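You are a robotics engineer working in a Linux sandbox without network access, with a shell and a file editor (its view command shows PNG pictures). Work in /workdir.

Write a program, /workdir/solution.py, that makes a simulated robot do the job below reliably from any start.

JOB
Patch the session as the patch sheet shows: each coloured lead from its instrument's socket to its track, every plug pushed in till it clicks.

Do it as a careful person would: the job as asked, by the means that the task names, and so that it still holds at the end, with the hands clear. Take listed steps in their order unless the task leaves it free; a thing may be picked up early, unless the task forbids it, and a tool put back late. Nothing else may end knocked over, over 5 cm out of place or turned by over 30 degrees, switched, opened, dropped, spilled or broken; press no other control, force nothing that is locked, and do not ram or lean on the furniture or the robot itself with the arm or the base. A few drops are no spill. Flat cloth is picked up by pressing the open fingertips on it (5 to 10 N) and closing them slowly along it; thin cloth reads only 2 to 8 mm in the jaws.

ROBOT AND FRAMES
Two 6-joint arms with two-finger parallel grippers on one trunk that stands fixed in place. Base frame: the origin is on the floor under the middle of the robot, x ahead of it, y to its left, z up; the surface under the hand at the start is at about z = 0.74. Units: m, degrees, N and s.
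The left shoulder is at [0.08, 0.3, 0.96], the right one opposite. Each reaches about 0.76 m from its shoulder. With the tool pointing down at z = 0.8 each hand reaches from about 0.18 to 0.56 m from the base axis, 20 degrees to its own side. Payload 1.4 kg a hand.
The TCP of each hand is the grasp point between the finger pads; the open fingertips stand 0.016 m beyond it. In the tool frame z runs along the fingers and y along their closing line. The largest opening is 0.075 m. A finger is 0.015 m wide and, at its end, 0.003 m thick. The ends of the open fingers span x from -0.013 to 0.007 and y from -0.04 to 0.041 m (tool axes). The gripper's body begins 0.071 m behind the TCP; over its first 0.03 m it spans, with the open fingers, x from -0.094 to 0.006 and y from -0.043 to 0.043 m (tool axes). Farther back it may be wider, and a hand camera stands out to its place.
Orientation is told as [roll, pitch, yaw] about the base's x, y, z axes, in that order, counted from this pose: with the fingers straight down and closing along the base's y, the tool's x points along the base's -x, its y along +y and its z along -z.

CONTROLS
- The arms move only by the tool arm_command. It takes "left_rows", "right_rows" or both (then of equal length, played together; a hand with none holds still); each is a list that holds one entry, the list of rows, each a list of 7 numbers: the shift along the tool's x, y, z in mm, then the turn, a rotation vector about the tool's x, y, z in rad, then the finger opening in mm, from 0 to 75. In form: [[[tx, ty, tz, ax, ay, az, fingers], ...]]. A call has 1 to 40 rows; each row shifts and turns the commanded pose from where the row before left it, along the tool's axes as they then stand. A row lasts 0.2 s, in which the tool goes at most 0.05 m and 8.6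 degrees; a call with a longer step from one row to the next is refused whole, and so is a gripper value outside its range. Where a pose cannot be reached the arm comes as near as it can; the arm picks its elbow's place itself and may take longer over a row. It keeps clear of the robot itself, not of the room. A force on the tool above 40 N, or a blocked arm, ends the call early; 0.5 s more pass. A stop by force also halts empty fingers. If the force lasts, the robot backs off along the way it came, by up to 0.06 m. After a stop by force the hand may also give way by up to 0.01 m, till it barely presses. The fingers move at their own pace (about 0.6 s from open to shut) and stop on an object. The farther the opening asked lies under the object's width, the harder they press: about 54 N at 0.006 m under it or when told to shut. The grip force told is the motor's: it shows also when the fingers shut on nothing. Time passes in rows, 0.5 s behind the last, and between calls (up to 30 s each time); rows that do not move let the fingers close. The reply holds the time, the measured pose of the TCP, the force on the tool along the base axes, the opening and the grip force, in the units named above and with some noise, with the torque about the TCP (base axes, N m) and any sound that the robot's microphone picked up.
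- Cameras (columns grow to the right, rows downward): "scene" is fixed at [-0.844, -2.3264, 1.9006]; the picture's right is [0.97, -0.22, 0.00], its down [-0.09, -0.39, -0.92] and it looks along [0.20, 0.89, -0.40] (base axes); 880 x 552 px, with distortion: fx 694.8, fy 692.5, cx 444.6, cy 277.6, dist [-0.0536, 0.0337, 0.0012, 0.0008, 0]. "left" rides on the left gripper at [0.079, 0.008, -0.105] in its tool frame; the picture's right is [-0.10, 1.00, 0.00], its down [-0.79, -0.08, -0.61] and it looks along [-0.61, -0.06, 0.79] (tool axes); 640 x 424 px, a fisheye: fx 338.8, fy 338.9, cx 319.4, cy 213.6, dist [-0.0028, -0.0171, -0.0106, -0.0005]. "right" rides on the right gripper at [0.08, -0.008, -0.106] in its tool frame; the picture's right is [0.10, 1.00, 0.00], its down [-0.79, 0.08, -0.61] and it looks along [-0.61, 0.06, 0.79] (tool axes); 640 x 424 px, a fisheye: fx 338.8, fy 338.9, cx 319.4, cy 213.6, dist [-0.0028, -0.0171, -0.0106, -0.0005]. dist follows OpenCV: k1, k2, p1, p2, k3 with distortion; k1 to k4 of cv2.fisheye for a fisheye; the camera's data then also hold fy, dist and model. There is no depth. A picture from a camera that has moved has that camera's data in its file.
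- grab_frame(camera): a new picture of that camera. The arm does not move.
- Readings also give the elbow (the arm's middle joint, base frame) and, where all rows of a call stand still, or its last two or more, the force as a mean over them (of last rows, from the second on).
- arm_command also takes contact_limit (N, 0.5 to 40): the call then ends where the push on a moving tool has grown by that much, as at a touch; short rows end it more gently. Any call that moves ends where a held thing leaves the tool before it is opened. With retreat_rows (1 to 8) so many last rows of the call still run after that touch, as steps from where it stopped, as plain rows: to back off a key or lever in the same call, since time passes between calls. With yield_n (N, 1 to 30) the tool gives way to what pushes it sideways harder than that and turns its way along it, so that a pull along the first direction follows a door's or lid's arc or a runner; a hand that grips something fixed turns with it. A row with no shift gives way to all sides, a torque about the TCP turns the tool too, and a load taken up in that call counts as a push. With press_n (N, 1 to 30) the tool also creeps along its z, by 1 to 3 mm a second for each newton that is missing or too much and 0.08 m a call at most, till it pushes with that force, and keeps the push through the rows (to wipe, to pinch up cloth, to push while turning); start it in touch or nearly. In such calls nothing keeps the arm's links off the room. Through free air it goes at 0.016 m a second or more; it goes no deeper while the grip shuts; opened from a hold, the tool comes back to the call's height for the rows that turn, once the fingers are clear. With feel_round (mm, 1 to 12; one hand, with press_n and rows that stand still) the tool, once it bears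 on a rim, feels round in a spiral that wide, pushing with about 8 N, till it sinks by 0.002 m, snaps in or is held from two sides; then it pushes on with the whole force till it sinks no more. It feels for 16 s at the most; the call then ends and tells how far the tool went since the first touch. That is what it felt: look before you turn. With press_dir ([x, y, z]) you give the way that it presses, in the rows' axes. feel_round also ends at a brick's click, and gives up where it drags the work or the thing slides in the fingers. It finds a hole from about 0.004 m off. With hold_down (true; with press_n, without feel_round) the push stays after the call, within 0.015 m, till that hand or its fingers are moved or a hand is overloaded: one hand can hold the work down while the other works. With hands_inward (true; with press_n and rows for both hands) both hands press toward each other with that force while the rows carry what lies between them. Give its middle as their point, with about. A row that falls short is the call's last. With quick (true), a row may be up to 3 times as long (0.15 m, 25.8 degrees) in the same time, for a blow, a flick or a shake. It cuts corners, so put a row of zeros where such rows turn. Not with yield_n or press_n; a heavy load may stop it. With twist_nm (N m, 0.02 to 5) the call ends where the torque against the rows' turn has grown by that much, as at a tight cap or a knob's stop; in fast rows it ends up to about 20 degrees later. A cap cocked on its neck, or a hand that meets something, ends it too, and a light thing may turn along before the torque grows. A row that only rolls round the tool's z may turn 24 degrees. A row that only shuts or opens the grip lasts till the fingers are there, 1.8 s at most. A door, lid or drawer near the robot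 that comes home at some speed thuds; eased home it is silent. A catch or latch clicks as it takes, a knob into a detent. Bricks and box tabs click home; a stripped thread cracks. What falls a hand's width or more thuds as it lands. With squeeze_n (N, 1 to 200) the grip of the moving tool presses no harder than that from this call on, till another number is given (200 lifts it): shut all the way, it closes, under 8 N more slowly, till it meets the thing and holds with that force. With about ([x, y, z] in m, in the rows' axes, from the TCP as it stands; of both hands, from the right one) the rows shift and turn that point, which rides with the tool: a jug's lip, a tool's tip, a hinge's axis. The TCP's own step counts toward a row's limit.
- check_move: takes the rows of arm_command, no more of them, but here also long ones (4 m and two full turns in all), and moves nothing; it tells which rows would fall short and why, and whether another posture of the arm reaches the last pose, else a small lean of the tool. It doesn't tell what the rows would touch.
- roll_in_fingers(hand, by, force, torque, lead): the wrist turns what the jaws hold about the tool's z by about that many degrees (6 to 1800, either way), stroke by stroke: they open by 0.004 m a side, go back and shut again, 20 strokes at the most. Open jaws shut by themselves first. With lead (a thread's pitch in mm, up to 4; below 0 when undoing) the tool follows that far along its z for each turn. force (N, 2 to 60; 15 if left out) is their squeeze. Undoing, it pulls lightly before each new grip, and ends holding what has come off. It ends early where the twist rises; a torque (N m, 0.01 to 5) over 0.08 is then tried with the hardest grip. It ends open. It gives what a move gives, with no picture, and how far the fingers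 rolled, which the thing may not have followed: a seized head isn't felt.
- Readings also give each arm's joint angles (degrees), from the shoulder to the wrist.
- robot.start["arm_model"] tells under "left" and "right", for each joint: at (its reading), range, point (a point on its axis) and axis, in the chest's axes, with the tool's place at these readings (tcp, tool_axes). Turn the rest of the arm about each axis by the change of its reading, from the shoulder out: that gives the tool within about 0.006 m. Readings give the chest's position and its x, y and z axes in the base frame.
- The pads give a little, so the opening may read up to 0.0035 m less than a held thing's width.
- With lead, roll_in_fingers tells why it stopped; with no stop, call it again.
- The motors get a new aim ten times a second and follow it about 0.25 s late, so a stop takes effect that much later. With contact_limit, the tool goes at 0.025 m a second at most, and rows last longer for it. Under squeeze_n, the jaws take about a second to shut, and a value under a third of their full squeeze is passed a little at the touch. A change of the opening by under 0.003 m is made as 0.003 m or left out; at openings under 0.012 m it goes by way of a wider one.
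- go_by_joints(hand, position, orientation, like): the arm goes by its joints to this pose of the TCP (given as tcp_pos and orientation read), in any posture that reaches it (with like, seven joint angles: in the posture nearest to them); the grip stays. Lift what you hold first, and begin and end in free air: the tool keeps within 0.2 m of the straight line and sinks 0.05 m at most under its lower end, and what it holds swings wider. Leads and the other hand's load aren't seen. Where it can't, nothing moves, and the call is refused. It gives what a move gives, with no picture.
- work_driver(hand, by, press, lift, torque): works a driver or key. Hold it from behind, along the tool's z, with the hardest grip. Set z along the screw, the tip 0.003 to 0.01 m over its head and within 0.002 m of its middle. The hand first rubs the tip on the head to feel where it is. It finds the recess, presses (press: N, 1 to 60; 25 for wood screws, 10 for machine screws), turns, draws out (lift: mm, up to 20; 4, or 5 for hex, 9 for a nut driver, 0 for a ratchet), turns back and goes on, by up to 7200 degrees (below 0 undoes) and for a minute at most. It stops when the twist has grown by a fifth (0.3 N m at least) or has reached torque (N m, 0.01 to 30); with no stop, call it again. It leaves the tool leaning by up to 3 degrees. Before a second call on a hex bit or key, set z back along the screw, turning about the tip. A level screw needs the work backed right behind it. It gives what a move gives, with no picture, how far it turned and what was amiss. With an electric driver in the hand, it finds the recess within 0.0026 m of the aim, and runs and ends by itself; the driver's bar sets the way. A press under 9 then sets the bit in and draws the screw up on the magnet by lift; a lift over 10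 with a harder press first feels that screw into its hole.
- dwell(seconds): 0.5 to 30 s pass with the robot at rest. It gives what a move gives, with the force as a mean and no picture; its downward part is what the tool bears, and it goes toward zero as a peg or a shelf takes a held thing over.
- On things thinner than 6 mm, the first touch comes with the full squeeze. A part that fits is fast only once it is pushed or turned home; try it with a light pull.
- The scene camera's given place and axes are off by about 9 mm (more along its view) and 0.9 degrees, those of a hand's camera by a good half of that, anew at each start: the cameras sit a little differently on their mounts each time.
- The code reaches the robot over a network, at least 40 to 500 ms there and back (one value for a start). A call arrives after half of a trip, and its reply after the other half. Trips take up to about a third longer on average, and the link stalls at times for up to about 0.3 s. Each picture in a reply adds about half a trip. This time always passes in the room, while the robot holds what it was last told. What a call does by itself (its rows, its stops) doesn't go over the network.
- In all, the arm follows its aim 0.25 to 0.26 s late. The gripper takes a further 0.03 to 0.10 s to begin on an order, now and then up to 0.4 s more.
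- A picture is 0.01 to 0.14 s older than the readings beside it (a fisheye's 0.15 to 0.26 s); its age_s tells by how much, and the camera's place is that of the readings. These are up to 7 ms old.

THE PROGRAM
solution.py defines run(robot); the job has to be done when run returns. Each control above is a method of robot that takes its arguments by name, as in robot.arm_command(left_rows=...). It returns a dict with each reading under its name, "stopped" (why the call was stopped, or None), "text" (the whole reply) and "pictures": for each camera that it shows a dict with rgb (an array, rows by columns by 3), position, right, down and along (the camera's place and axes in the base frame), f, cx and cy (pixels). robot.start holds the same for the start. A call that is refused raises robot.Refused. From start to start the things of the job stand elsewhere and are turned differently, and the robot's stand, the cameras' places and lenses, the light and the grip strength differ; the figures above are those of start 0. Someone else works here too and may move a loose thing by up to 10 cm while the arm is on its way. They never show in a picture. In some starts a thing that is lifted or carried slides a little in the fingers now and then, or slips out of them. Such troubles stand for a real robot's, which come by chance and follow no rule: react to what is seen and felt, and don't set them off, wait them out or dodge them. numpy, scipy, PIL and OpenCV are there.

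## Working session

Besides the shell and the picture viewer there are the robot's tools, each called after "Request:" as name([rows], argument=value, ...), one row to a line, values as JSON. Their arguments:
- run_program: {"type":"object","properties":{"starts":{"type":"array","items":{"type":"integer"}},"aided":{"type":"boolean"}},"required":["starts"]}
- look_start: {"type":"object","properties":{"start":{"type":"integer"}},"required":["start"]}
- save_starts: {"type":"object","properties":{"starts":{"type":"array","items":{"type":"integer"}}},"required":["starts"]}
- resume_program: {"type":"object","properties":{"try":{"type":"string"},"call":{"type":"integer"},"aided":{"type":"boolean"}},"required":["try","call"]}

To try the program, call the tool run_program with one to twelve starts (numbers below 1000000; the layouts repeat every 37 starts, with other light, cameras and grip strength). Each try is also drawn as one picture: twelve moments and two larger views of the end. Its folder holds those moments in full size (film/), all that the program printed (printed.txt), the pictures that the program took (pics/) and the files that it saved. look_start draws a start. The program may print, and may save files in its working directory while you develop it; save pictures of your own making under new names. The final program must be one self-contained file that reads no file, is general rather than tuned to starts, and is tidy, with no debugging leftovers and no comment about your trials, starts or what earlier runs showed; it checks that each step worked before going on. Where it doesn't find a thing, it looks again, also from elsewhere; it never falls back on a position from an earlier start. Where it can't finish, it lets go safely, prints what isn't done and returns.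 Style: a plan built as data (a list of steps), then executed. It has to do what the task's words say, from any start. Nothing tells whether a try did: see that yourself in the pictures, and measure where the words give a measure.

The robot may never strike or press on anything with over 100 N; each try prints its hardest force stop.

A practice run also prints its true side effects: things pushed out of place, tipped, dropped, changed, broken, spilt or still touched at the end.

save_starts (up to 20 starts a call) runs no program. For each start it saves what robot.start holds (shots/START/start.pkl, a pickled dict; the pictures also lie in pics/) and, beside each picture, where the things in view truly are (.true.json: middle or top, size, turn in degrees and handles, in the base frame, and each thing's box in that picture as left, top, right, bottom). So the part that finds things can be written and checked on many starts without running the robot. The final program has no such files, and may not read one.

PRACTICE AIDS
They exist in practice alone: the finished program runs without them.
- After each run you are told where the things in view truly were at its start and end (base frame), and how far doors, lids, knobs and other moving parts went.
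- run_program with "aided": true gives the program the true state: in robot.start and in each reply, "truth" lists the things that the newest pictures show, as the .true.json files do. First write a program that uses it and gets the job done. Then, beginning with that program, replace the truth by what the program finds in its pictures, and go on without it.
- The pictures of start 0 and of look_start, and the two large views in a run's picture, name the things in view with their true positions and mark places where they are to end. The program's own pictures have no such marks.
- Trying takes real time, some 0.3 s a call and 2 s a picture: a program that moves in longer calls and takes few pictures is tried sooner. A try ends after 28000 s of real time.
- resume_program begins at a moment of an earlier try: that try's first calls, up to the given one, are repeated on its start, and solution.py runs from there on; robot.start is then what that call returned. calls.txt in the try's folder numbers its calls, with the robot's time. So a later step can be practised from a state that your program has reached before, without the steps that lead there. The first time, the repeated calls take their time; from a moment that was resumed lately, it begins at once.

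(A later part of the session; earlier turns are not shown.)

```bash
            plug = inv(self.bench.bay) @ hand.pose @ self.held
            for x in (min(plug[0, 3], self.FRONT - TIP), self.FRONT - TIP):
                way = [self.bench.bay @ placed(x, plug[1, 3], z, heading(plug)) @ inv(self.held) for z in (plug[2, 3], 0.012)]
                if hand.reaches(way[-1]):
                    with contextlib.suppress(Trouble):
                        hand.go(*way, step=0.015)
                    break
            hand.fingers(26)
        for hand in sorted((self.bench.left, self.bench.right), key=lambda hand: -hand.pose[2, 3]):
            with contextlib.suppress(Trouble):
                hand.rest()
E
cat > src/80_plan.py <<'E'


# ---------------------------------------------------------------- the plan

def plan_patch(sheet, lying):
    """The steps, lead by lead, in the order that leaves the fingers the most room."""
    def sockets_span(colour):
        return tuple(sorted(SOCKETS[list(sheet[colour]), 1]))

    def burden(colour, done):
        track = SOCKETS[sheet[colour][1], 1]
        waiting = [lying[c] for c in sheet if c != colour and c not in done]
        beside = sum(abs(SOCKETS[sheet[c][0], 1] - track) < 0.03 for c in done)
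        covered = sum(any(room_at(y, [sockets_span(colour)]) < 0.035 for y in span) for span in waiting)
        cost = (0, 1, 100)[beside] + 20 * covered
        if must_lift(*sorted(lying[colour], key=lambda y: abs(y - track)), track, waiting):
            lane = free_lane(track, waiting + [sockets_span(c) for c in done])
            cost += 3 if lane is not None else 15
        return cost

    @functools.lru_cache(maxsize=None)
    def best(done):
        options = [(burden(c, done) + best(done | {c})[0], (c, *best(done | {c})[1])) for c in sheet if c not in done]
        return min(options, key=lambda option: option[0], default=(0, ()))

    return [Step(colour, socket) for colour in best(frozenset())[1] for socket in sheet[colour][::-1]]


def run(robot):
    robot = Spy(robot)  # dbg
    bench = Bench(robot)
    patcher = Patcher(bench)
    undone = None
    try:
        bench.study()
        sheet = read_sheet(bench)
        bench.overview()
        lying = {}
        for colour in sheet:
            if len(bench.loose[colour]) < 2:
                bench.find(colour)
            places = [bench.along(plug) for plug in bench.loose[colour]]
            lying[colour] = (min(places), max(places))
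        plan = plan_patch(sheet, lying)
        print("plan", [(s.colour, s.socket) for s in plan])  # dbg
        undone = list(plan)
        for step in plan:
            if patcher.do(step):
                undone.remove(step)
    except Trouble as trouble:
        print("Giving up:", trouble)
    finally:  # dbg
        dump(bench)  # dbg
    patcher.let_go()
    if undone is None:
        print("Not done: nothing is patched.")
    for step in undone or ():
        print("Not done:", step)
E
cat > src/55_sheet.py <<'E'


def read_sheet(bench):
    for x, y, z, lean, yaw in ((-0.03, -0.02, 0.22, 45, 32), (-0.03, -0.02, 0.22, 45, -32), (-0.06, 0.0, 0.25, 62, 0)):
        pose = bench.bay @ frame(tool_rotation(lean, yaw), (x, y, z))
        if bench.right.reaches(pose):
            bench.right.go(pose, opening=0)
            bench.right.look().tag = "sheet"
    return {"red": (0, 9), "orange": (1, 8), "yellow": (3, 10), "green": (4, 13), "blue": (5, 11), "purple": (6, 15),
            "white": (7, 14)}
E
sed -i 's/^import functools/import contextlib\nimport functools/' src/00_head.py
cat > dev.py <<'E'

import pickle, sys
np.set_printoptions(precision=1,suppress=True,linewidth=200)
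VIEWS=[]
class Spy:
    def __init__(s,robot): s.r=robot; s.start=robot.start; s.Refused=robot.Refused; s.n=0; s.pics=0; Spy.me=s; s.t=0
    def __getattr__(s,k):
        f=getattr(s.r,k)
        def g(**kw):
            out=f(**kw); s.n+=1; s.t=out.get('time_s',s.t)
            if k=='grab_frame': s.pics+=1
            if k!='check_move':
                x=[p for l in out['text'].split('\n') if not l.startswith(('left_','right_','chest','time_s','taken')) and 'joints allow' not in l for p in [l]]
                x=[l for l in x if not l.startswith(('stops so far','heard: snap'))]
                if x: print('    !!',' | '.join(x)[:260])
            return out
        return g
_look=Hand.look
def look(self):
    v=_look(self); v.n=Spy.me.n; v.side=self.side; v.width=self.width; v.mount=self.mount
    f=sys._getframe(1); names=[]
    while f and len(names)<4: names.append(f.f_code.co_name); f=f.f_back
    v.tag='<'.join(n for n in names if n!='picture')
    v.held=getattr(getattr(Patcher,'me',None),'held',None) if getattr(getattr(Patcher,'me',None),'carrier',None) is self else None
    v.seated=dict(Patcher.me.bench.seated)
    VIEWS.append(v); return v
Hand.look=look
_init=Patcher.__init__
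def init(self,bench): _init(self,bench); Patcher.me=self
Patcher.__init__=init
def fmt(p): return (round(p[0,3]*1000),round(p[1,3]*1000),round(heading(p)))
def dump(bench):
    print('END calls',Spy.me.n,'pics',Spy.me.pics,'bay',fmt(bench.bay),'seated',len(bench.seated))
    pickle.dump(dict(views=[{k:x for k,x in v.__dict__.items() if k not in('rgb','grey')} for v in VIEWS],marks=bench.panel.marks),open('out.pkl','wb'))
_out=open('log.txt','w'); _print=print
def print(*a):
    _print('[%d]'%Spy.me.n,*a,file=_out,flush=True)
E
./build.sh dev.py; cat > tmp/c7.py <<'E'
import sys; sys.path.insert(0,'/workdir')
from lib import *
import pickle,time
np.set_printoptions(precision=1,suppress=True,linewidth=200)
class R: start=pickle.load(open('shots/3/start.pkl','rb'))
sheet={"red": (0, 9), "orange": (1, 8), "yellow": (3, 10), "green": (4, 13), "blue": (5, 11), "purple": (6, 15),"white": (7, 14)}
lying=dict(yellow=(.148,.192),green=(-.092,-.048),white=(-.192,-.148),orange=(-.307,-.263),purple=(-.402,-.358),red=(.29,.334),blue=(.38,.425))
plan=plan_patch(sheet,lying); print([(s.colour,s.socket) for s in plan])
for bx,by in ((0.5,-0.21),(0.5,-0.31),(0.45,-0.11),(0.4,-0.31),(0.4,-0.11)):
    B=Bench(R); P=Patcher(B)
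    for h in (B.left,B.right): h.stand=inv(shift(bx,by,0.748))
    print(bx,by)
    for st in plan:
        t=time.time(); ws=P.ways(st.socket); out=[]
        for h in (B.left,B.right):
            w=[w for w in ws if w.hand is h]
            if not w: continue
            w=w[0]; push=Push(h,grip_on(w.lean),B.mouth(st.socket),w.roll,P.FRONT)
            import io,contextlib; f=io.StringIO()
            with contextlib.redirect_stdout(f): H=Holder(B,h,st.socket,[push.aim(0), push.aim(0, SHAFT - P.FRONT), push.aim(14, SHAFT - P.FRONT)])
            out.append((h.side[0],w.lean,w.roll,[x.lean for x in ws if x.hand is h][-1],h.hardest(push.pose(SHAFT),np.array([1.,0,0]),push.held[:3,3]),' '.join(f.getvalue().split()[2:]),H.pose is not None and H.hand.hardest(H.pose,np.array([0,0,-1.]),FINGERTIP)))
        print('  ',st.socket,round(SOCKETS[st.socket,1],3),out,round(time.time()-t,1))
        B.seated[st.socket]=st.colour
E
python3 tmp/c7.py
```

```text
[('green', 13), ('green', 4), ('blue', 11), ('blue', 5), ('yellow', 10), ('yellow', 3), ('red', 9), ('red', 0), ('orange', 8), ('orange', 1), ('white', 14), ('white', 7), ('purple', 15), ('purple', 6)]
0.5 -0.21
   13 -0.088 [('r', 40, 0, 36, 20, '0.02 50 0', 21)] 0.4
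   4 -0.013 [('r', 40, 0, 28, 21, '0.08 50 0', 21)] 0.3
   11 0.012 [('l', 40, -20, 40, 25, '-0.02 50 40', 28), ('r', 40, -12, 40, 23, '0.12 50 20', 23)] 0.3
   5 -0.062 [('r', 40, 0, 28, 21, '0.04 50 0', 21)] 0.4
   10 0.062 [('l', 40, 0, 40, 28, '-0.02 50 40', 28), ('r', 40, 0, 36, 22, '0.14 50 20', 23)] 0.3
   3 0.037 [('l', 40, -12, 28, 26, '-0.02 50 40', 28), ('r', 40, 0, 28, 22, '0.12 50 20', 23)] 0.3
   9 0.112 [('l', 40, 0, 36, 27, '0.02 50 0', 24), ('r', 40, 0, 36, 23, '0.18 50 40', 28)] 0.3
   0 0.188 [('l', 40, 0, 28, 27, '0.1 50 20', 25), ('r', 40, 0, 28, 26, '', False)] 0.2
   8 0.162 [('l', 40, 12, 40, 28, '0.06 50 40', 28), ('r', 40, 12, 40, 23, '0.2 65 30', 22)] 0.2
   1 0.138 [('l', 40, 0, 28, 28, '0.06 50 40', 28), ('r', 40, 0, 28, 24, '0.2 65 30', 22)] 0.3
   14 -0.138 [('r', 40, 0, 36, 20, '0.02 50 0', 21)] 0.5
   7 -0.163 [('r', 40, 0, 28, 21, '0.02 50 0', 21)] 0.7
   15 -0.188 [('r', 40, 12, 36, 23, '0.02 50 0', 21)] 0.6
   6 -0.113 [('r', 40, 0, 28, 21, '0.02 50 0', 21)] 0.5
0.5 -0.31
   13 -0.088 [('r', 40, 0, 36, 21, '0.12 50 0', 21)] 0.6
   4 -0.013 [('r', 40, 0, 28, 21, '0.12 50 0', 21)] 0.5
   11 0.012 [('r', 40, -12, 40, 21, '0.12 50 0', 21)] 0.3
   5 -0.062 [('r', 40, 0, 28, 21, '0.12 50 0', 21)] 0.7
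   10 0.062 [('r', 40, 0, 36, 20, '0.14 50 20', 22)] 0.3
   3 0.037 [('r', 40, 0, 28, 21, '0.14 50 0', 21)] 0.4
   9 0.112 [('l', 40, -20, 40, 25, '0.08 50 40', 28), ('r', 40, 0, 36, 21, '0.16 65 30', 20)] 0.3
   0 0.188 [('l', 40, 0, 28, 28, '0.1 50 40', 28), ('r', 40, 0, 28, 23, '', False)] 0.2
   8 0.162 [('r', 40, 12, 40, 21, '0.2 50 40', 27)] 0.1
   1 0.138 [('l', 40, -12, 28, 26, '0.08 50 40', 28), ('r', 40, 0, 28, 22, '0.2 65 30', 21)] 0.3
   14 -0.138 [('r', 40, 0, 36, 22, '0.12 50 0', 21)] 0.8
   7 -0.163 [('r', 40, 0, 28, 23, '0.12 50 0', 21)] 0.9
   15 -0.188 [('r', 40, 12, 36, 26, '0.12 50 0', 21)] 0.9
   6 -0.113 [('r', 40, 0, 28, 22, '0.12 50 0', 21)] 0.8
0.45 -0.11
   13 -0.088 [('l', 40, -12, 40, 27, '-0.14 50 40', 28), ('r', 40, 0, 36, 21, '-0.02 50 40', 27)] 0.2
   4 -0.013 [('l', 40, 0, 28, 28, '-0.1 50 40', 28), ('r', 40, 0, 28, 24, '0.06 50 40', 28)] 0.2
   11 0.012 [('l', 40, -12, 40, 27, '-0.04 50 40', 28), ('r', 40, -12, 40, 27, '0.12 50 20', 25)] 0.2
   5 -0.062 [('l', 40, 0, 28, 28, '-0.14 50 40', 28), ('r', 40, 0, 28, 22, '0.02 50 20', 24)] 0.3
   10 0.062 [('l', 40, 0, 36, 28, '-0.02 50 20', 26), ('r', 40, 0, 36, 26, '0.14 50 20', 25)] 0.2
   3 0.037 [('l', 40, 0, 28, 28, '-0.04 50 40', 28), ('r', 40, 0, 28, 26, '0.12 50 40', 28)] 0.2
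   9 0.112 [('l', 40, 0, 36, 27, '0.04 50 40', 28), ('r', 40, 0, 36, 27, '0.18 65 30', 24)] 0.2
   0 0.188 [('l', 40, 0, 28, 25, '0.1 50 20', 25), ('r', 40, 0, 28, 28, '', False)] 0.2
   8 0.162 [('l', 40, 12, 40, 28, '0.06 50 20', 25), ('r', 40, 12, 40, 26, '0.2 65 30', 24)] 0.2
   1 0.138 [('l', 40, 0, 28, 27, '0.06 50 40', 28), ('r', 40, 0, 28, 28, '0.2 65 30', 24)] 0.2
   14 -0.138 [('l', 40, -20, 40, 26, '-0.18 50 40', 28), ('r', 40, 0, 36, 20, '-0.06 50 20', 23)] 0.3
   7 -0.163 [('r', 40, 0, 28, 21, '-0.08 50 20', 22)] 0.3
   15 -0.188 [('r', 40, 12, 36, 21, '-0.12 50 0', 21)] 0.2
   6 -0.113 [('l', 40, -20, 32, 26, '-0.16 50 40', 28), ('r', 40, 0, 28, 21, '-0.04 50 40', 27)] 0.3
0.4 -0.31
   13 -0.088 [('r', 40, 0, 36, 22, '0.04 50 0', 21)] 0.4
   4 -0.013 [('r', 40, 0, 28, 21, '0.08 50 0', 21)] 0.3
   11 0.012 [('r', 40, -12, 40, 21, '0.1 50 40', 27)] 0.2
   5 -0.062 [('r', 40, 0, 28, 22, '0.04 50 0', 21)] 0.4
   10 0.062 [('l', 40, -12, 40, 28, '-0.0 50 40', 28), ('r', 40, 0, 36, 21, '0.14 50 20', 23)] 0.3
   3 0.037 [('l', 40, -20, 40, 27, '-0.02 50 40', 28), ('r', 40, 0, 28, 21, '0.12 50 20', 23)] 0.4
   9 0.112 [('l', 40, 0, 40, 28, '0.02 50 20', 28), ('r', 40, 0, 36, 22, '0.16 65 30', 22)] 0.2
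   0 0.188 [('l', 40, 0, 28, 28, '0.1 50 40', 28), ('r', 40, 0, 28, 25, '', False)] 0.2
   8 0.162 [('l', 40, 12, 40, 28, '0.06 50 40', 28), ('r', 40, 12, 40, 22, '0.2 50 40', 28)] 0.2
   1 0.138 [('l', 40, 0, 28, 28, '0.04 50 20', 28), ('r', 40, 0, 28, 23, '0.2 65 30', 22)] 0.3
   14 -0.138 [('r', 40, 0, 36, 23, '0.04 50 0', 21)] 0.5
   7 -0.163 [('r', 40, 0, 28, 25, '0.04 50 0', 21)] 0.7
   15 -0.188 [('r', 40, 12, 36, 28, '0.04 50 0', 21)] 0.7
   6 -0.113 [('r', 40, 0, 28, 23, '0.04 50 0', 21)] 0.5
0.4 -0.11
   13 -0.088 [('l', 40, 0, 40, 28, '-0.18 50 20', 28), ('r', 40, 0, 36, 22, '-0.02 50 40', 28)] 0.2
   4 -0.013 [('l', 40, 0, 28, 28, '-0.1 50 40', 28), ('r', 40, 0, 28, 25, '0.06 50 40', 28)] 0.2
   11 0.012 [('l', 40, -12, 40, 28, '-0.04 50 40', 28), ('r', 40, -12, 40, 28, '0.12 50 0', 24)] 0.2
   5 -0.062 [('l', 40, 0, 28, 28, '-0.16 50 20', 28), ('r', 40, 0, 28, 23, '0.02 50 20', 24)] 0.3
   10 0.062 [('l', 40, 0, 36, 28, '-0.02 50 20', 27), ('r', 40, 0, 36, 28, '0.14 50 20', 26)] 0.2
   3 0.037 [('l', 40, 0, 28, 28, '-0.04 50 40', 28), ('r', 40, 0, 28, 27, '0.12 50 40', 28)] 0.2
   9 0.112 [('l', 40, 0, 36, 28, '0.04 50 40', 28), ('r', 40, 0, 36, 28, '0.18 50 40', 28)] 0.2
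   0 0.188 [('l', 40, 0, 28, 27, '0.1 50 20', 26), ('r', 40, 0, 28, 28, '', False)] 0.2
   8 0.162 [('l', 40, 12, 40, 28, '0.06 50 20', 26), ('r', 40, 12, 40, 28, '0.2 65 30', 26)] 0.2
   1 0.138 [('l', 40, 0, 28, 28, '0.06 50 40', 28), ('r', 40, 0, 28, 28, '0.2 65 30', 26)] 0.2
   14 -0.138 [('l', 40, -12, 40, 28, '-0.2 50 40', 28), ('r', 40, 0, 36, 21, '-0.06 50 20', 23)] 0.3
   7 -0.163 [('l', 40, -20, 40, 27, '', False), ('r', 40, 0, 28, 21, '-0.08 50 20', 23)] 0.3
   15 -0.188 [('r', 40, 12, 36, 21, '-0.14 50 20', 22)] 0.2
   6 -0.113 [('l', 40, -12, 28, 28, '-0.18 50 40', 28), ('r', 40, 0, 28, 22, '-0.04 50 40', 28)] 0.3
```

```bash
cd /workdir && ls && wc -l src/*.py dev.py && cat src/00_head.py src/10_view.py src/20_panel.py
```

```text
__pycache__
a1.py
a10.py
a11.py
a12.py
a2.py
a3.py
a4.py
a5.py
a6.py
a7.py
a8.py
a9.py
base.py
build.sh
cam.py
collect.py
dev.py
exp
exp_lib.py
lib.py
main.py
old
pics
runs
shots
solution.py
src
start0
t1.py
t2.py
t3.py
t4.py
t5.py
t6.py
t7.py
tmp
tools.py
view.py
   95 src/00_head.py
   66 src/10_view.py
  146 src/20_panel.py
  112 src/25_plugs.py
   60 src/30_chain.py
   58 src/35_shape.py
  243 src/40_hand.py
  239 src/50_bench.py
   10 src/55_sheet.py
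  133 src/60_push.py
  326 src/70_patcher.py
   58 src/80_plan.py
   37 dev.py
 1583 total
"""Patch the session: plug each coloured lead into the sockets that the patch sheet names."""
import contextlib
import functools
import itertools
import math
from dataclasses import dataclass

import cv2
import numpy as np
from scipy.optimize import least_squares, linear_sum_assignment

inv = np.linalg.inv
norm = np.linalg.norm

# The bay's frame: origin on the mat under the middle of the front panel, x into the bay, z up.
UPPER = np.array([[0, 0.1875 - 0.05 * i, 0.0747] for i in range(8)])
LOWER = np.array([[0, 0.1625 - 0.05 * i, 0.0330] for i in range(8)])
SOCKETS = np.vstack([UPPER, LOWER])
BAY_HALF_WIDTH, BAY_HEIGHT, BAY_DEPTH = 0.218, 0.102, 0.08
MAT_HEIGHT = 0.748


class Trouble(Exception):
    """A step did not work out."""


# ---------------------------------------------------------------- geometry

def turn(vector):
    return cv2.Rodrigues(np.asarray(vector, float))[0]


def turn_vector(rotation):
    skew = (rotation - rotation.T)[[2, 0, 1], [1, 2, 0]] / 2
    sine, cosine = norm(skew), (np.trace(rotation) - 1) / 2
    if cosine < -0.99:
        return cv2.Rodrigues(rotation)[0].ravel()
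    return skew * (math.atan2(sine, cosine) / sine if sine > 1e-12 else 1.0)


def frame(rotation=None, position=(0, 0, 0)):
    pose = np.eye(4)
    if rotation is not None:
        pose[:3, :3] = rotation
    pose[:3, 3] = position
    return pose


def shift(x=0.0, y=0.0, z=0.0):
    return frame(position=(x, y, z))


def twist(six):
    return frame(turn(six[3:]), six[:3])


def difference(a, b):
    """Shift and turn from pose a to pose b, along the outer axes."""
    return np.r_[b[:3, 3] - a[:3, 3], turn_vector(b[:3, :3] @ a[:3, :3].T)]


def displaced(pose, six):
    return frame(turn(six[3:]) @ pose[:3, :3], pose[:3, 3] + six[:3])


def apply(pose, points):
    return np.asarray(points, float) @ pose[:3, :3].T + pose[:3, 3]


def euler(roll, pitch, yaw):
    r, p, y = np.radians([roll, pitch, yaw])
    return turn([0, 0, y]) @ turn([0, p, 0]) @ turn([r, 0, 0])


def tool_rotation(lean, yaw=0.0, roll=0.0):
    """Fingers down, leaning forward by lean degrees, rolled about the heading, which is yaw."""
    return euler(roll, 0, yaw) @ euler(0, -lean, 0) @ np.diag([-1.0, 1.0, -1.0])


def heading(pose):
    return math.degrees(math.atan2(pose[1, 0], pose[0, 0]))


def placed(x, y, z=0.0, yaw=0.0, pitch=0.0):
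    return frame(euler(0, pitch, yaw), (x, y, z))


def wrapped(degrees):
    return (degrees + 180) % 360 - 180


def nearest_rotation(matrix):
    u, _, v = np.linalg.svd(np.array(matrix, float))
    return u @ v


# ---------------------------------------------------------------- pictures

class View:
    """A fisheye picture with the pose of its camera."""

    def __init__(self, picture):
        self.rgb = np.ascontiguousarray(picture["rgb"], np.uint8)
        self.focal = np.array([picture["f"], picture["fy"]])
        self.centre = np.array([picture["cx"], picture["cy"]])
        self.dist = np.array(picture["dist"], float)
        axes = nearest_rotation(np.array([picture["right"], picture["down"], picture["along"]]).T)
        self.read = frame(axes, picture["position"])
        self.pose = self.read
        self.grey = cv2.cvtColor(self.rgb, cv2.COLOR_RGB2GRAY).astype(np.float32)
        self.bay, self.sees_bay = None, False

    def stretch(self, angle):
        a, k = angle * angle, self.dist
        return 1 + a * (k[0] + a * (k[1] + a * (k[2] + a * k[3])))

    def pixels(self, local):
        radius = np.hypot(local[..., 0], local[..., 1]) + 1e-12
        angle = np.minimum(np.arctan2(radius, local[..., 2]), 1.45)
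        return local[..., :2] * (angle * self.stretch(angle) / radius)[..., None] * self.focal + self.centre

    def project(self, points):
        return self.pixels(apply(inv(self.pose), points))

    def rays(self, pixels):
        """Unit rays in the camera's own axes."""
        flat = (np.asarray(pixels, float) - self.centre) / self.focal
        radius = norm(flat, axis=-1) + 1e-12
        angle = radius
        for _ in range(8):
            angle = radius / self.stretch(angle)
        return np.concatenate([flat * (np.sin(angle) / radius)[..., None], np.cos(angle)[..., None]], -1)

    def inside(self, pixels, margin=3):
        height, width = self.grey.shape
        return ((pixels[..., 0] > margin) & (pixels[..., 0] < width - 1 - margin)
                & (pixels[..., 1] > margin) & (pixels[..., 1] < height - 1 - margin)
                & (norm((pixels - self.centre) / self.focal, axis=-1) < 1.0))


def sample(image, pixels):
    grid = np.asarray(pixels, np.float32)
    flat = grid if grid.ndim == 3 else grid.reshape(1, -1, 2)
    values = cv2.remap(image, flat[..., 0], flat[..., 1], cv2.INTER_LINEAR, borderMode=cv2.BORDER_REPLICATE)
    return values.reshape(grid.shape[:-1] + image.shape[2:])


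def peak(score):
    """Height of a score map's maximum and its place (column, row) from the map's middle."""
    _, best, _, (u, v) = cv2.minMaxLoc(score)
    if not (0 < u < score.shape[1] - 1 and 0 < v < score.shape[0] - 1):
        return -1.0, np.zeros(2)
    fine = [0.5 * (a - c) / min(a - 2 * b + c, -1e-9) for a, b, c in (score[v, u - 1:u + 2], score[v - 1:v + 2, u])]
    return best, np.array([u, v]) + fine - (np.array(score.shape[::-1]) - 1) / 2


def local_maxima(score, floor, size):
    rows, columns = np.nonzero((score >= cv2.dilate(score, np.ones((size, size), np.uint8))) & (score > floor))
    order = np.argsort(-score[rows, columns])
    return rows[order], columns[order]


# ---------------------------------------------------------------- the bay's front panel

def ring_pattern(step, half):
    radius = np.hypot(*np.meshgrid(*[np.arange(-half, half + 1) * step] * 2))
    pattern = np.where(radius < 0.00385, -0.3, np.where(radius < 0.008, 1.0, 0.0)).astype(np.float32)
    return cv2.GaussianBlur(pattern, (0, 0), max(0.0006 / step, 0.7))


class Panel:
    """Finds the bay in a picture by its socket rings and, once learnt, by its lettering."""

    STEP, HALF = 0.0005, 18

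    def __init__(self):
        self.marks = [(socket, ring_pattern(self.STEP, self.HALF)) for socket in SOCKETS]

    def patch(self, view, to_camera, middle, half):
        span = -np.arange(-half, half + 1) * self.STEP
        y, z = np.meshgrid(span, span)
        pixels = view.pixels(apply(to_camera, middle + np.stack([0 * y, y, z], -1)))
        return sample(view.grey, pixels), view.inside(pixels[half, half], 8)

    def learn(self, views):
        """Adds the labels and the numbers as marks, for they stay in sight when the sockets are full."""
        places = [s + (0, side, 0.0175) for s in UPPER for side in (-0.011, 0.011)]
        places += [s - (0, 0, 0.018) for s in LOWER] + [LOWER[0] + (0, 0.033, -0.018)]
        for place in places:
            cuts = [self.patch(v, inv(v.pose) @ v.bay, place, self.HALF) for v in views]
            cuts = [(cut - cut.mean()) / (cut.std() + 1e-6) for cut, seen in cuts if seen]
            if len(cuts) < 3:
                continue
            usual = np.median(cuts, 0)
            alike = [cut for cut in cuts if (cut * usual).mean() > 0.85 * usual.std()]
            if len(alike) >= 2:
                self.marks.append((place, np.mean(alike, 0).astype(np.float32)))

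    def matches(self, view, to_camera, reach):
        points, pixels = [], []
        for middle, pattern in self.marks:
            cut, seen = self.patch(view, to_camera, middle, self.HALF + int(reach / self.STEP))
            if seen:
                best, (u, v) = peak(cv2.matchTemplate(cut, pattern, cv2.TM_CCOEFF_NORMED))
                if best > 0.8:
                    points.append(middle)
                    pixels.append(view.pixels(apply(to_camera, middle - np.array([0, u, v]) * self.STEP)))
        return np.array(points), np.array(pixels)

    @staticmethod
    def solve(view, bay, points, pixels, firmness, blur):
        """The bay's pose that fits the marks; firmness holds it level, as the guess has it."""
        to_camera = inv(view.pose)

        def misfit(six):
            seen = view.pixels(apply(to_camera @ bay @ twist(six), points))
            return np.r_[(seen - pixels).ravel() / blur, six[:3] / 0.05, six[3:] * (firmness, firmness, 10)]

        fit = least_squares(misfit, np.zeros(6), loss="cauchy", x_scale=0.01)
        errors = norm(fit.fun[:-6].reshape(-1, 2), axis=1) * blur
        return bay @ twist(fit.x), errors

    def track(self, view, bay, reach=0.008, firmness=100):
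        """The bay's pose near a guess, or None."""
        guess = bay
        for search, blurs in ((reach, (3.0, 0.7)), (0.002, (0.3,))):
            points, pixels = self.matches(view, inv(view.pose) @ bay, search)
            if len(points) < 5:
                return None
            for blur in blurs:
                bay, errors = self.solve(view, bay if blur < 0.5 else guess, points, pixels, firmness, blur)
        good = points[errors < 0.8]
        lettered = len(self.marks) == len(SOCKETS) or (norm(good[:, None] - SOCKETS, axis=2).min(1) > 0.01).sum() >= 2
        view.marks = len(good)  # dbg
        return bay if len(good) >= 6 and np.ptp(good[:, 1]) > 0.1 and lettered else None

    def regain(self, view, bay):
        """The pose of a bay that has been pushed away from a known one, or None."""
        steps = np.arange(-0.12, 0.121, 0.02)
        guesses = [bay @ placed(x, y, 0, yaw) for x in steps for y in steps for yaw in (0, -9, 9, -18, 18)]
        guesses.sort(key=lambda guess: -len(self.matches(view, inv(view.pose) @ guess, 0.012)[0]))
        options = [found for found in (self.track(view, guess, 0.012) for guess in guesses[:12]) if found is not None]
        return max(options, key=lambda b: len(self.matches(view, inv(view.pose) @ b, 0.002)[0]), default=None)

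    def survey(self, view, bay):
        """Gives a view its camera's pose as the bay shows it, and the weights that tell how sure that is."""
        view.surveyed = inv(bay) @ view.pose
        points, _ = self.matches(view, inv(view.surveyed), 0.002)
        seen = [view.pixels(apply(inv(displaced(view.surveyed, six)), points)).ravel()
                for six in np.vstack([np.zeros(6), np.eye(6) * 1e-5])]
        slopes = (np.array(seen[1:]) - seen[0]) / 1e-5 / 0.2
        doubt = inv(slopes @ slopes.T + np.eye(6)) + np.diag([0.0004] * 3 + [0.002] * 3) ** 2
        view.trust = np.linalg.cholesky(inv(doubt)).T

    def search(self, view):
        """The bay's pose with no guess at it, or None."""
        y, z = np.meshgrid(view.pose[1, 3] + np.arange(0.7, -0.7, -0.001), np.arange(0.95, 0.65, -0.001))
        planes = []
        for distance in view.pose[0, 3] + 0.12 * 1.1 ** np.arange(16):
            pixels = view.project(np.stack([0 * y + distance, y, z], -1))
            score = cv2.matchTemplate(sample(view.grey, pixels), ring_pattern(0.001, 10), cv2.TM_CCOEFF_NORMED)
            score[~view.inside(pixels)[10:-10, 10:-10]] = 0
            rows, columns = (index[:40] for index in local_maxima(score, 0.55, 11))
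            at = rows + 10, columns + 10
            planes.append((score[rows, columns][:14].sum(), distance, np.c_[y[at], z[at]], pixels[at]))
        for _, distance, spots, pixels in sorted(planes, key=lambda plane: -plane[0])[:3]:
            pairs = self.lattice(spots)
            if len(pairs) < 9:
                continue
            sockets, found = np.array(pairs).T
            guess = shift(distance, *(spots[found] - SOCKETS[sockets, 1:]).mean(0))
            for blur in (30.0, 2.0):
                guess, _ = self.solve(view, guess, SOCKETS[sockets], pixels[found], 1, blur)
            options = [self.track(view, guess @ shift(y=0.05 * k), 0.005, 1) for k in (-2, -1, 0, 1, 2)]
            options = [(len(self.matches(view, inv(view.pose) @ b, 0.002)[0]), b) for b in options if b is not None]
            options.sort(key=lambda option: -option[0])
            if options and options[0][0] >= 13 and (len(options) == 1 or options[1][0] < options[0][0]):
                return options[0][1]
        return None

    @staticmethod
    def lattice(spots):
        """The largest set of (socket, spot) pairs that lie as the two rows of sockets do."""
        model, best = SOCKETS[:, 1:], []
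        for first in spots[:25]:
            for second in spots:
                along = second - first
                if not (-0.066 < along[0] < -0.036 and abs(along[1]) < 0.012):
                    continue
                size = norm(along) / 0.05
                axes = np.array([-along, [along[1], -along[0]]]) / 0.05
                for anchor in (1, 3, 5, 9, 11, 13):
                    expected = first + (model - model[anchor]) @ axes
                    for _ in range(3):
                        gaps = norm(expected[:, None] - spots, axis=2)
                        near = np.nonzero(gaps.min(1) < 0.009 * size)[0]
                        if len(near) < 5 or min((near < 8).sum(), (near >= 8).sum()) < 2:
                            break
                        mapping = cv2.findHomography(model[near], spots[gaps.argmin(1)[near]])[0]
                        if mapping is None:
                            break
                        expected = cv2.perspectiveTransform(model[None], mapping)[0]
                    else:
                        if len(near) > len(best):
                            best = list(zip(near, gaps.argmin(1)[near]))
        return best
```

```bash
cd /workdir && cat src/25_plugs.py src/30_chain.py src/35_shape.py
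```

```text
# ---------------------------------------------------------------- plugs
# A plug's pose has its origin in the middle of the barrel and its x toward the tip.

BARREL_RADIUS, BARREL_HALF, TIP, TAIL, SHAFT = 0.0067, 0.013, 0.047, 0.023, 0.029
# Against the mat's colour: the lowest and highest hue, and the usual strength.
TINTS = {"red": (-20, 14, 0.9), "orange": (15, 39, 0.7), "yellow": (41, 76, 0.75), "green": (120, 162, 0.63),
         "blue": (205, 241, 0.78), "purple": (242, 280, 0.67), "white": (180, 255, 0.17)}


def ramp(value, low, high):
    return np.clip((value - low) / (high - low), 0, 1)


def tint(rgb, mat):
    """Hue, colour strength and lightness against the mat's colour."""
    red, green, blue = np.moveaxis((rgb + np.float32(8)) / (np.float32(mat) + 8), -1, 0)
    light = (red + green + blue) / 3
    a, b = (2 * red - green - blue) / 2.45, (green - blue) / 1.414
    return np.degrees(np.arctan2(b, a)), np.hypot(a, b) / light, light


def likeness(rgb, mat, colour):
    """How much each pixel has of a lead's colour; about 1 on the lead itself."""
    hue, strength, light = tint(cv2.GaussianBlur(rgb.astype(np.float32), (0, 0), 0.6), mat)
    low, high, usual = TINTS[colour]
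    suits = ramp((high - low) / 2 - np.abs(wrapped(hue - (low + high) / 2)), -4, 4)
    if colour == "white":
        around = cv2.medianBlur(np.uint8(np.clip(light * 120, 1, 255)), 91) / np.float32(120)
        suits = suits * ramp(strength, 0.42, 0.3) * ramp(light / around, 0.7, 1.05)
    return (suits * np.minimum(strength / usual, 1.2) * ramp(light, 0.03, 0.12)).astype(np.float32)


def directions(yaw, pitch):
    return np.stack([np.cos(yaw) * np.cos(pitch), np.sin(yaw) * np.cos(pitch), -np.sin(pitch)], -1)


def outline_score(view, image, places, axes, margin):
    """For each plug (place, axis): colour just inside its outline less colour just outside it."""
    sight = places - view.pose[:3, 3]
    side = np.cross(axes, sight)
    side /= norm(side, axis=1)[:, None]
    over = np.cross(axes, side) * np.where((sight * axes).sum(1) > 0, 1, -1)[:, None]
    sight /= norm(sight, axis=1)[:, None]
    lengthwise = np.cross(sight, side)
    r, h = BARREL_RADIUS, BARREL_HALF
    # Each point: along the axis, sideways, over; then its outward direction: sideways, lengthwise.
    edge = [(t, s * r, 0, s, 0) for t in np.linspace(-h + 0.002, h - 0.002, 6) for s in (1, -1)]
    edge += [(t, s * w, 0, s, 0) for t, w in ((-0.019, 0.0034), (-0.023, 0.0026)) for s in (1, -1)]
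    edge += [(h, r * math.sin(a), r * math.cos(a), 0, 1) for a in (-0.8, -0.5, -0.2, 0.2, 0.5, 0.8)]
    edge += [(-h, r * math.sin(a), -r * math.cos(a), 0.5 * a, -0.9) for a in (-1.0, 1.0)]
    edge = np.array(edge)
    points = places[:, None] + np.einsum("kj,njd->nkd", edge[:, :3], np.stack([axes, side, over], 1))
    outward = np.einsum("kj,njd->nkd", edge[:, 3:], np.stack([side, lengthwise], 1)) * margin
    pixels = view.project(np.concatenate([points - outward, points + outward], 1))
    values = sample(image, pixels) * view.inside(pixels)
    inner, outer = np.split(values, 2, axis=1)
    return (inner - outer).mean(1) * view.inside(pixels).all(1)


def fit_plug(sights, guess, spread):
    """The (x, y, z, yaw, pitch) near a guess whose outline suits the pictures best, and how well."""
    random = np.random.default_rng(0)
    middle, shape = np.array(guess, float), np.diag(spread)
    for margin in (0.002, 0.002, 0.0015, 0.0015, 0.0012, 0.001, 0.001, 0.001, 0.001):
        tries = middle + random.standard_normal((300, 5)) @ shape
        axes = directions(tries[:, 3], tries[:, 4])
        scores = np.mean([outline_score(v, image, tries[:, :3], axes, margin) for v, image in sights], 0)
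        drift = (((tries - guess) / np.maximum(spread, 1e-9)) ** 2).sum(1)
        best = np.argsort(0.003 * drift - scores)[:30]
        shape = np.linalg.qr((tries[best] - middle) / math.sqrt(len(best)), mode="r")
        middle = tries[best].mean(0)
    return middle, scores[best].mean()


def plug_pose(fit):
    return frame(turn([0, 0, fit[3]]) @ turn([0, fit[4], 0]), fit[:3])


def behind_bay(view, places):
    """Whether the bay hides these places from the camera, or stands on them."""
    eye, ends = apply(inv(view.bay), view.pose[:3, 3]), apply(inv(view.bay), places)
    path = eye + (ends[:, None] - eye) * np.linspace(0, 1, 40)[:, None]
    return ((path[..., 0] > -0.004) & (np.abs(path[..., 1]) < BAY_HALF_WIDTH + 0.003)).any(1)


def lying_plugs(view, image, height=BARREL_RADIUS):
    """The plugs of one colour that lie in a picture, as (score, pose), the likeliest first."""
    thickness = cv2.distanceTransform(np.uint8(image > 0.5), cv2.DIST_L2, 5)
    rows, columns = local_maxima(cv2.GaussianBlur(thickness, (0, 0), 1.5), 2.0, 9)
    rays = view.rays(np.c_[columns, rows]) @ view.pose[:3, :3].T
    ranges = (height - view.pose[2, 3]) / np.minimum(rays[:, 2], -1e-3)
    radii = thickness[rows, columns] * ranges / view.focal[0]
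    places = view.pose[:3, 3] + rays * ranges[:, None]
    places = places[(ranges < 0.45) & (radii > 0.004) & (radii < 0.012) & ~behind_bay(view, places)]
    yaw, slide = (a.ravel() for a in np.meshgrid(np.radians(np.arange(0, 360, 10)), np.linspace(-0.012, 0.012, 7)))
    axes, found = directions(yaw, 0 * yaw), []
    for place in places[:30]:
        tries = place + axes * slide[:, None]
        scores = outline_score(view, image, tries, axes, 0.002)
        for sense in (1, -1):
            best = np.argmax(scores * (sense * np.cos(yaw - yaw[scores.argmax()]) > 0))
            if scores[best] > 0.25:
                fit, score = fit_plug([(view, image)], [*tries[best], yaw[best], 0], [0.003, 0.003, 0, 0.15, 0])
                found.append((score, plug_pose(fit)))
    plugs = []
    for score, pose in sorted(found, key=lambda item: -item[0]):
        whole = view.inside(view.project(apply(pose, [[0.028, 0, 0], [-0.028, 0, 0]]))).all()
        if score > 0.35 and whole and all(norm(pose[:3, 3] - other[:3, 3]) > 0.012 for _, other in plugs):
            plugs.append((score, pose))
    return plugs

# ---------------------------------------------------------------- the arms

class Chain:
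    """An arm's six joints."""

    JOINTS = [0, 1, 3, 4, 5, 6]

    def __init__(self, model, chest):
        self.home = np.radians(np.array(model["at"])[self.JOINTS])
        self.limits = np.radians(np.array(model["range"])[self.JOINTS])
        self.points = np.array(model["point"])[self.JOINTS] + chest
        self.axes = np.array(model["axis"])[self.JOINTS]
        self.axes /= norm(self.axes, axis=1)[:, None]
        self.tool = frame(nearest_rotation(np.array(model["tool_axes"]).T), np.array(model["tcp"]) + chest)

    def unfold(self, joints):
        """The tool's pose, and each joint's axis and place."""
        rotation, position, axes, points = np.eye(3), np.zeros(3), np.empty((6, 3)), np.empty((6, 3))
        for i, change in enumerate(joints - self.home):
            axes[i], points[i] = rotation @ self.axes[i], rotation @ self.points[i] + position
            rotation = rotation @ turn(self.axes[i] * change)
            position = points[i] - rotation @ self.points[i]
        return frame(rotation, position) @ self.tool, axes, points

    def forward(self, joints):
        return self.unfold(joints)[0]

    def jacobian(self, joints):
        pose, axes, points = self.unfold(joints)
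        return pose, np.vstack([np.cross(axes, pose[:3, 3] - points).T, axes.T])

    def guess(self, pose):
        """Joint angles near those for a pose, with the elbow up."""
        x, y, _ = apply(pose, (-0.044, 0, -0.17)) - self.points[0]
        swing = math.atan2(y, x)
        axes = turn([0, 0, -swing]) @ pose[:3, :3]
        lean = math.atan2(axes[0, 2], -axes[2, 2])
        aside, roll = math.asin(np.clip(axes[1, 2], -1, 1)), math.atan2(-axes[1, 0], axes[1, 1])
        senses = np.sign(self.axes[[0, 4, 5], [2, 0, 2]])
        return np.array([senses[0] * swing, 0.2, 1.55, 1.4 - lean, math.pi / 2 + senses[1] * aside, senses[2] * roll])

    def solve(self, pose, joints):
        """Joint angles for a pose, starting from the given ones; None where there are none."""
        for _ in range(30):
            reached, jacobian = self.jacobian(joints)
            error = difference(reached, pose)
            if np.abs(error).max() < 1e-5:
                return joints
            step = np.linalg.solve(jacobian.T @ jacobian + 1e-5 * np.eye(6), jacobian.T @ error)
            joints = joints + step * min(1.0, 0.5 / np.abs(step).max())
        return None

    def slack(self, joints):
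        """Degrees to the nearest joint limit, or to a stretched elbow."""
        if joints is None:
            return -180.0
        low = self.limits[:, 0] + np.radians([0, 0, 20, 0, 0, 0])
        return math.degrees(min((joints - low).min(), (self.limits[:, 1] - joints).min()))



# ---------------------------------------------------------------- room for the hand

# Balls (x, y, z, radius) in the tool's frame that take in the hand, its camera and the wrist.
HAND_BALLS = np.array([(-0.003, 0, 0.005, 0.014), (-0.012, 0, -0.018, 0.024), (-0.024, 0, -0.045, 0.036),
                       *[(x, y, -0.075, 0.03) for x in (-0.015, -0.045, -0.075) for y in (-0.018, 0.018)],
                       (-0.044, 0, -0.12, 0.035), (-0.044, 0, -0.165, 0.035), (-0.10, 0, -0.166, 0.04),
                       (-0.044, 0, -0.235, 0.045), (0.035, 0, -0.12, 0.02), (0.085, 0, -0.11, 0.02)])
FINGERTIP = np.array([0.003, 0, 0.0145])


@functools.lru_cache(maxsize=None)
def hand_points(opening):
    """Points on the fingers, open by so many millimetres, and on the camera, in the tool's frame."""
    points = list(itertools.product((70, 98), (-22, 22), (-122, -96)))
    for z in range(16, -80, -5):
        front = np.interp(-z, (-16, 36, 45, 52), (-13, -53, -72, -95))
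        thickness = np.interp(-z, (-16, 0, 10, 30, 45, 55), (3, 4, 6.5, 13, 20, 24))
        for x in np.linspace(front, 7, int((7 - front) / 5) + 2):
            points += [(x, side * (opening / 2 + out), z) for side in (1, -1) for out in (0, thickness)]
    return np.array(points) / 1000


def gap_to_bay(points, bay):
    half = np.array([BAY_DEPTH / 2, BAY_HALF_WIDTH, BAY_HEIGHT / 2])
    beyond = np.abs(apply(inv(bay), points) - half * (1, 0, 1)) - half
    return norm(np.maximum(beyond, 0), axis=1) + np.minimum(beyond.max(1), 0)


def gap_to_plug(points, plug):
    x, y, z = apply(inv(plug), points).T
    parts = ((-0.018, 0.018, BARREL_RADIUS), (-TAIL, TIP, 0.0032))
    return np.min([np.hypot(np.maximum(np.hypot(y, z) - radius, 0), x - np.clip(x, rear, front))
                   for rear, front, radius in parts], 0)


def gap_between(balls, others):
    return (norm(balls[:, None, :3] - others[:, :3], axis=2) - balls[:, 3:] - others[:, 3]).min()


def grip_on(lean, backward=False):
    """The pose of a lying plug in the frame of a tool that has it by the barrel, fingertips on the mat."""
    cosine, sine = math.cos(math.radians(lean)), math.sin(math.radians(lean))
    height = max(0.0132 * cosine + 0.0055 * sine, 0.016 * cosine + 0.002 * sine) - BARREL_RADIUS
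    return inv(frame(tool_rotation(lean, 180 * backward), (0.003 if backward else -0.009, 0, height)))


def room_at(y, spans):
    """How far a place along the bay is from the nearest of some (low, high) stretches."""
    return min((max(low - y, y - high) for low, high in spans), default=1.0)


def free_lane(y, spans, sides=(1, -1)):
    """The place beside y where a second plug is best laid, or None where there is no room."""
    lanes = [y + side * away for side in sides for away in (0.045, 0.055, 0.065, 0.075)]
    lanes = [lane for lane in lanes if abs(lane) < BAY_HALF_WIDTH and room_at(lane, spans) > 0.025]
    return max(lanes, key=lambda lane: min(room_at(lane, spans), 0.045) - 0.3 * abs(lane - y), default=None)
```

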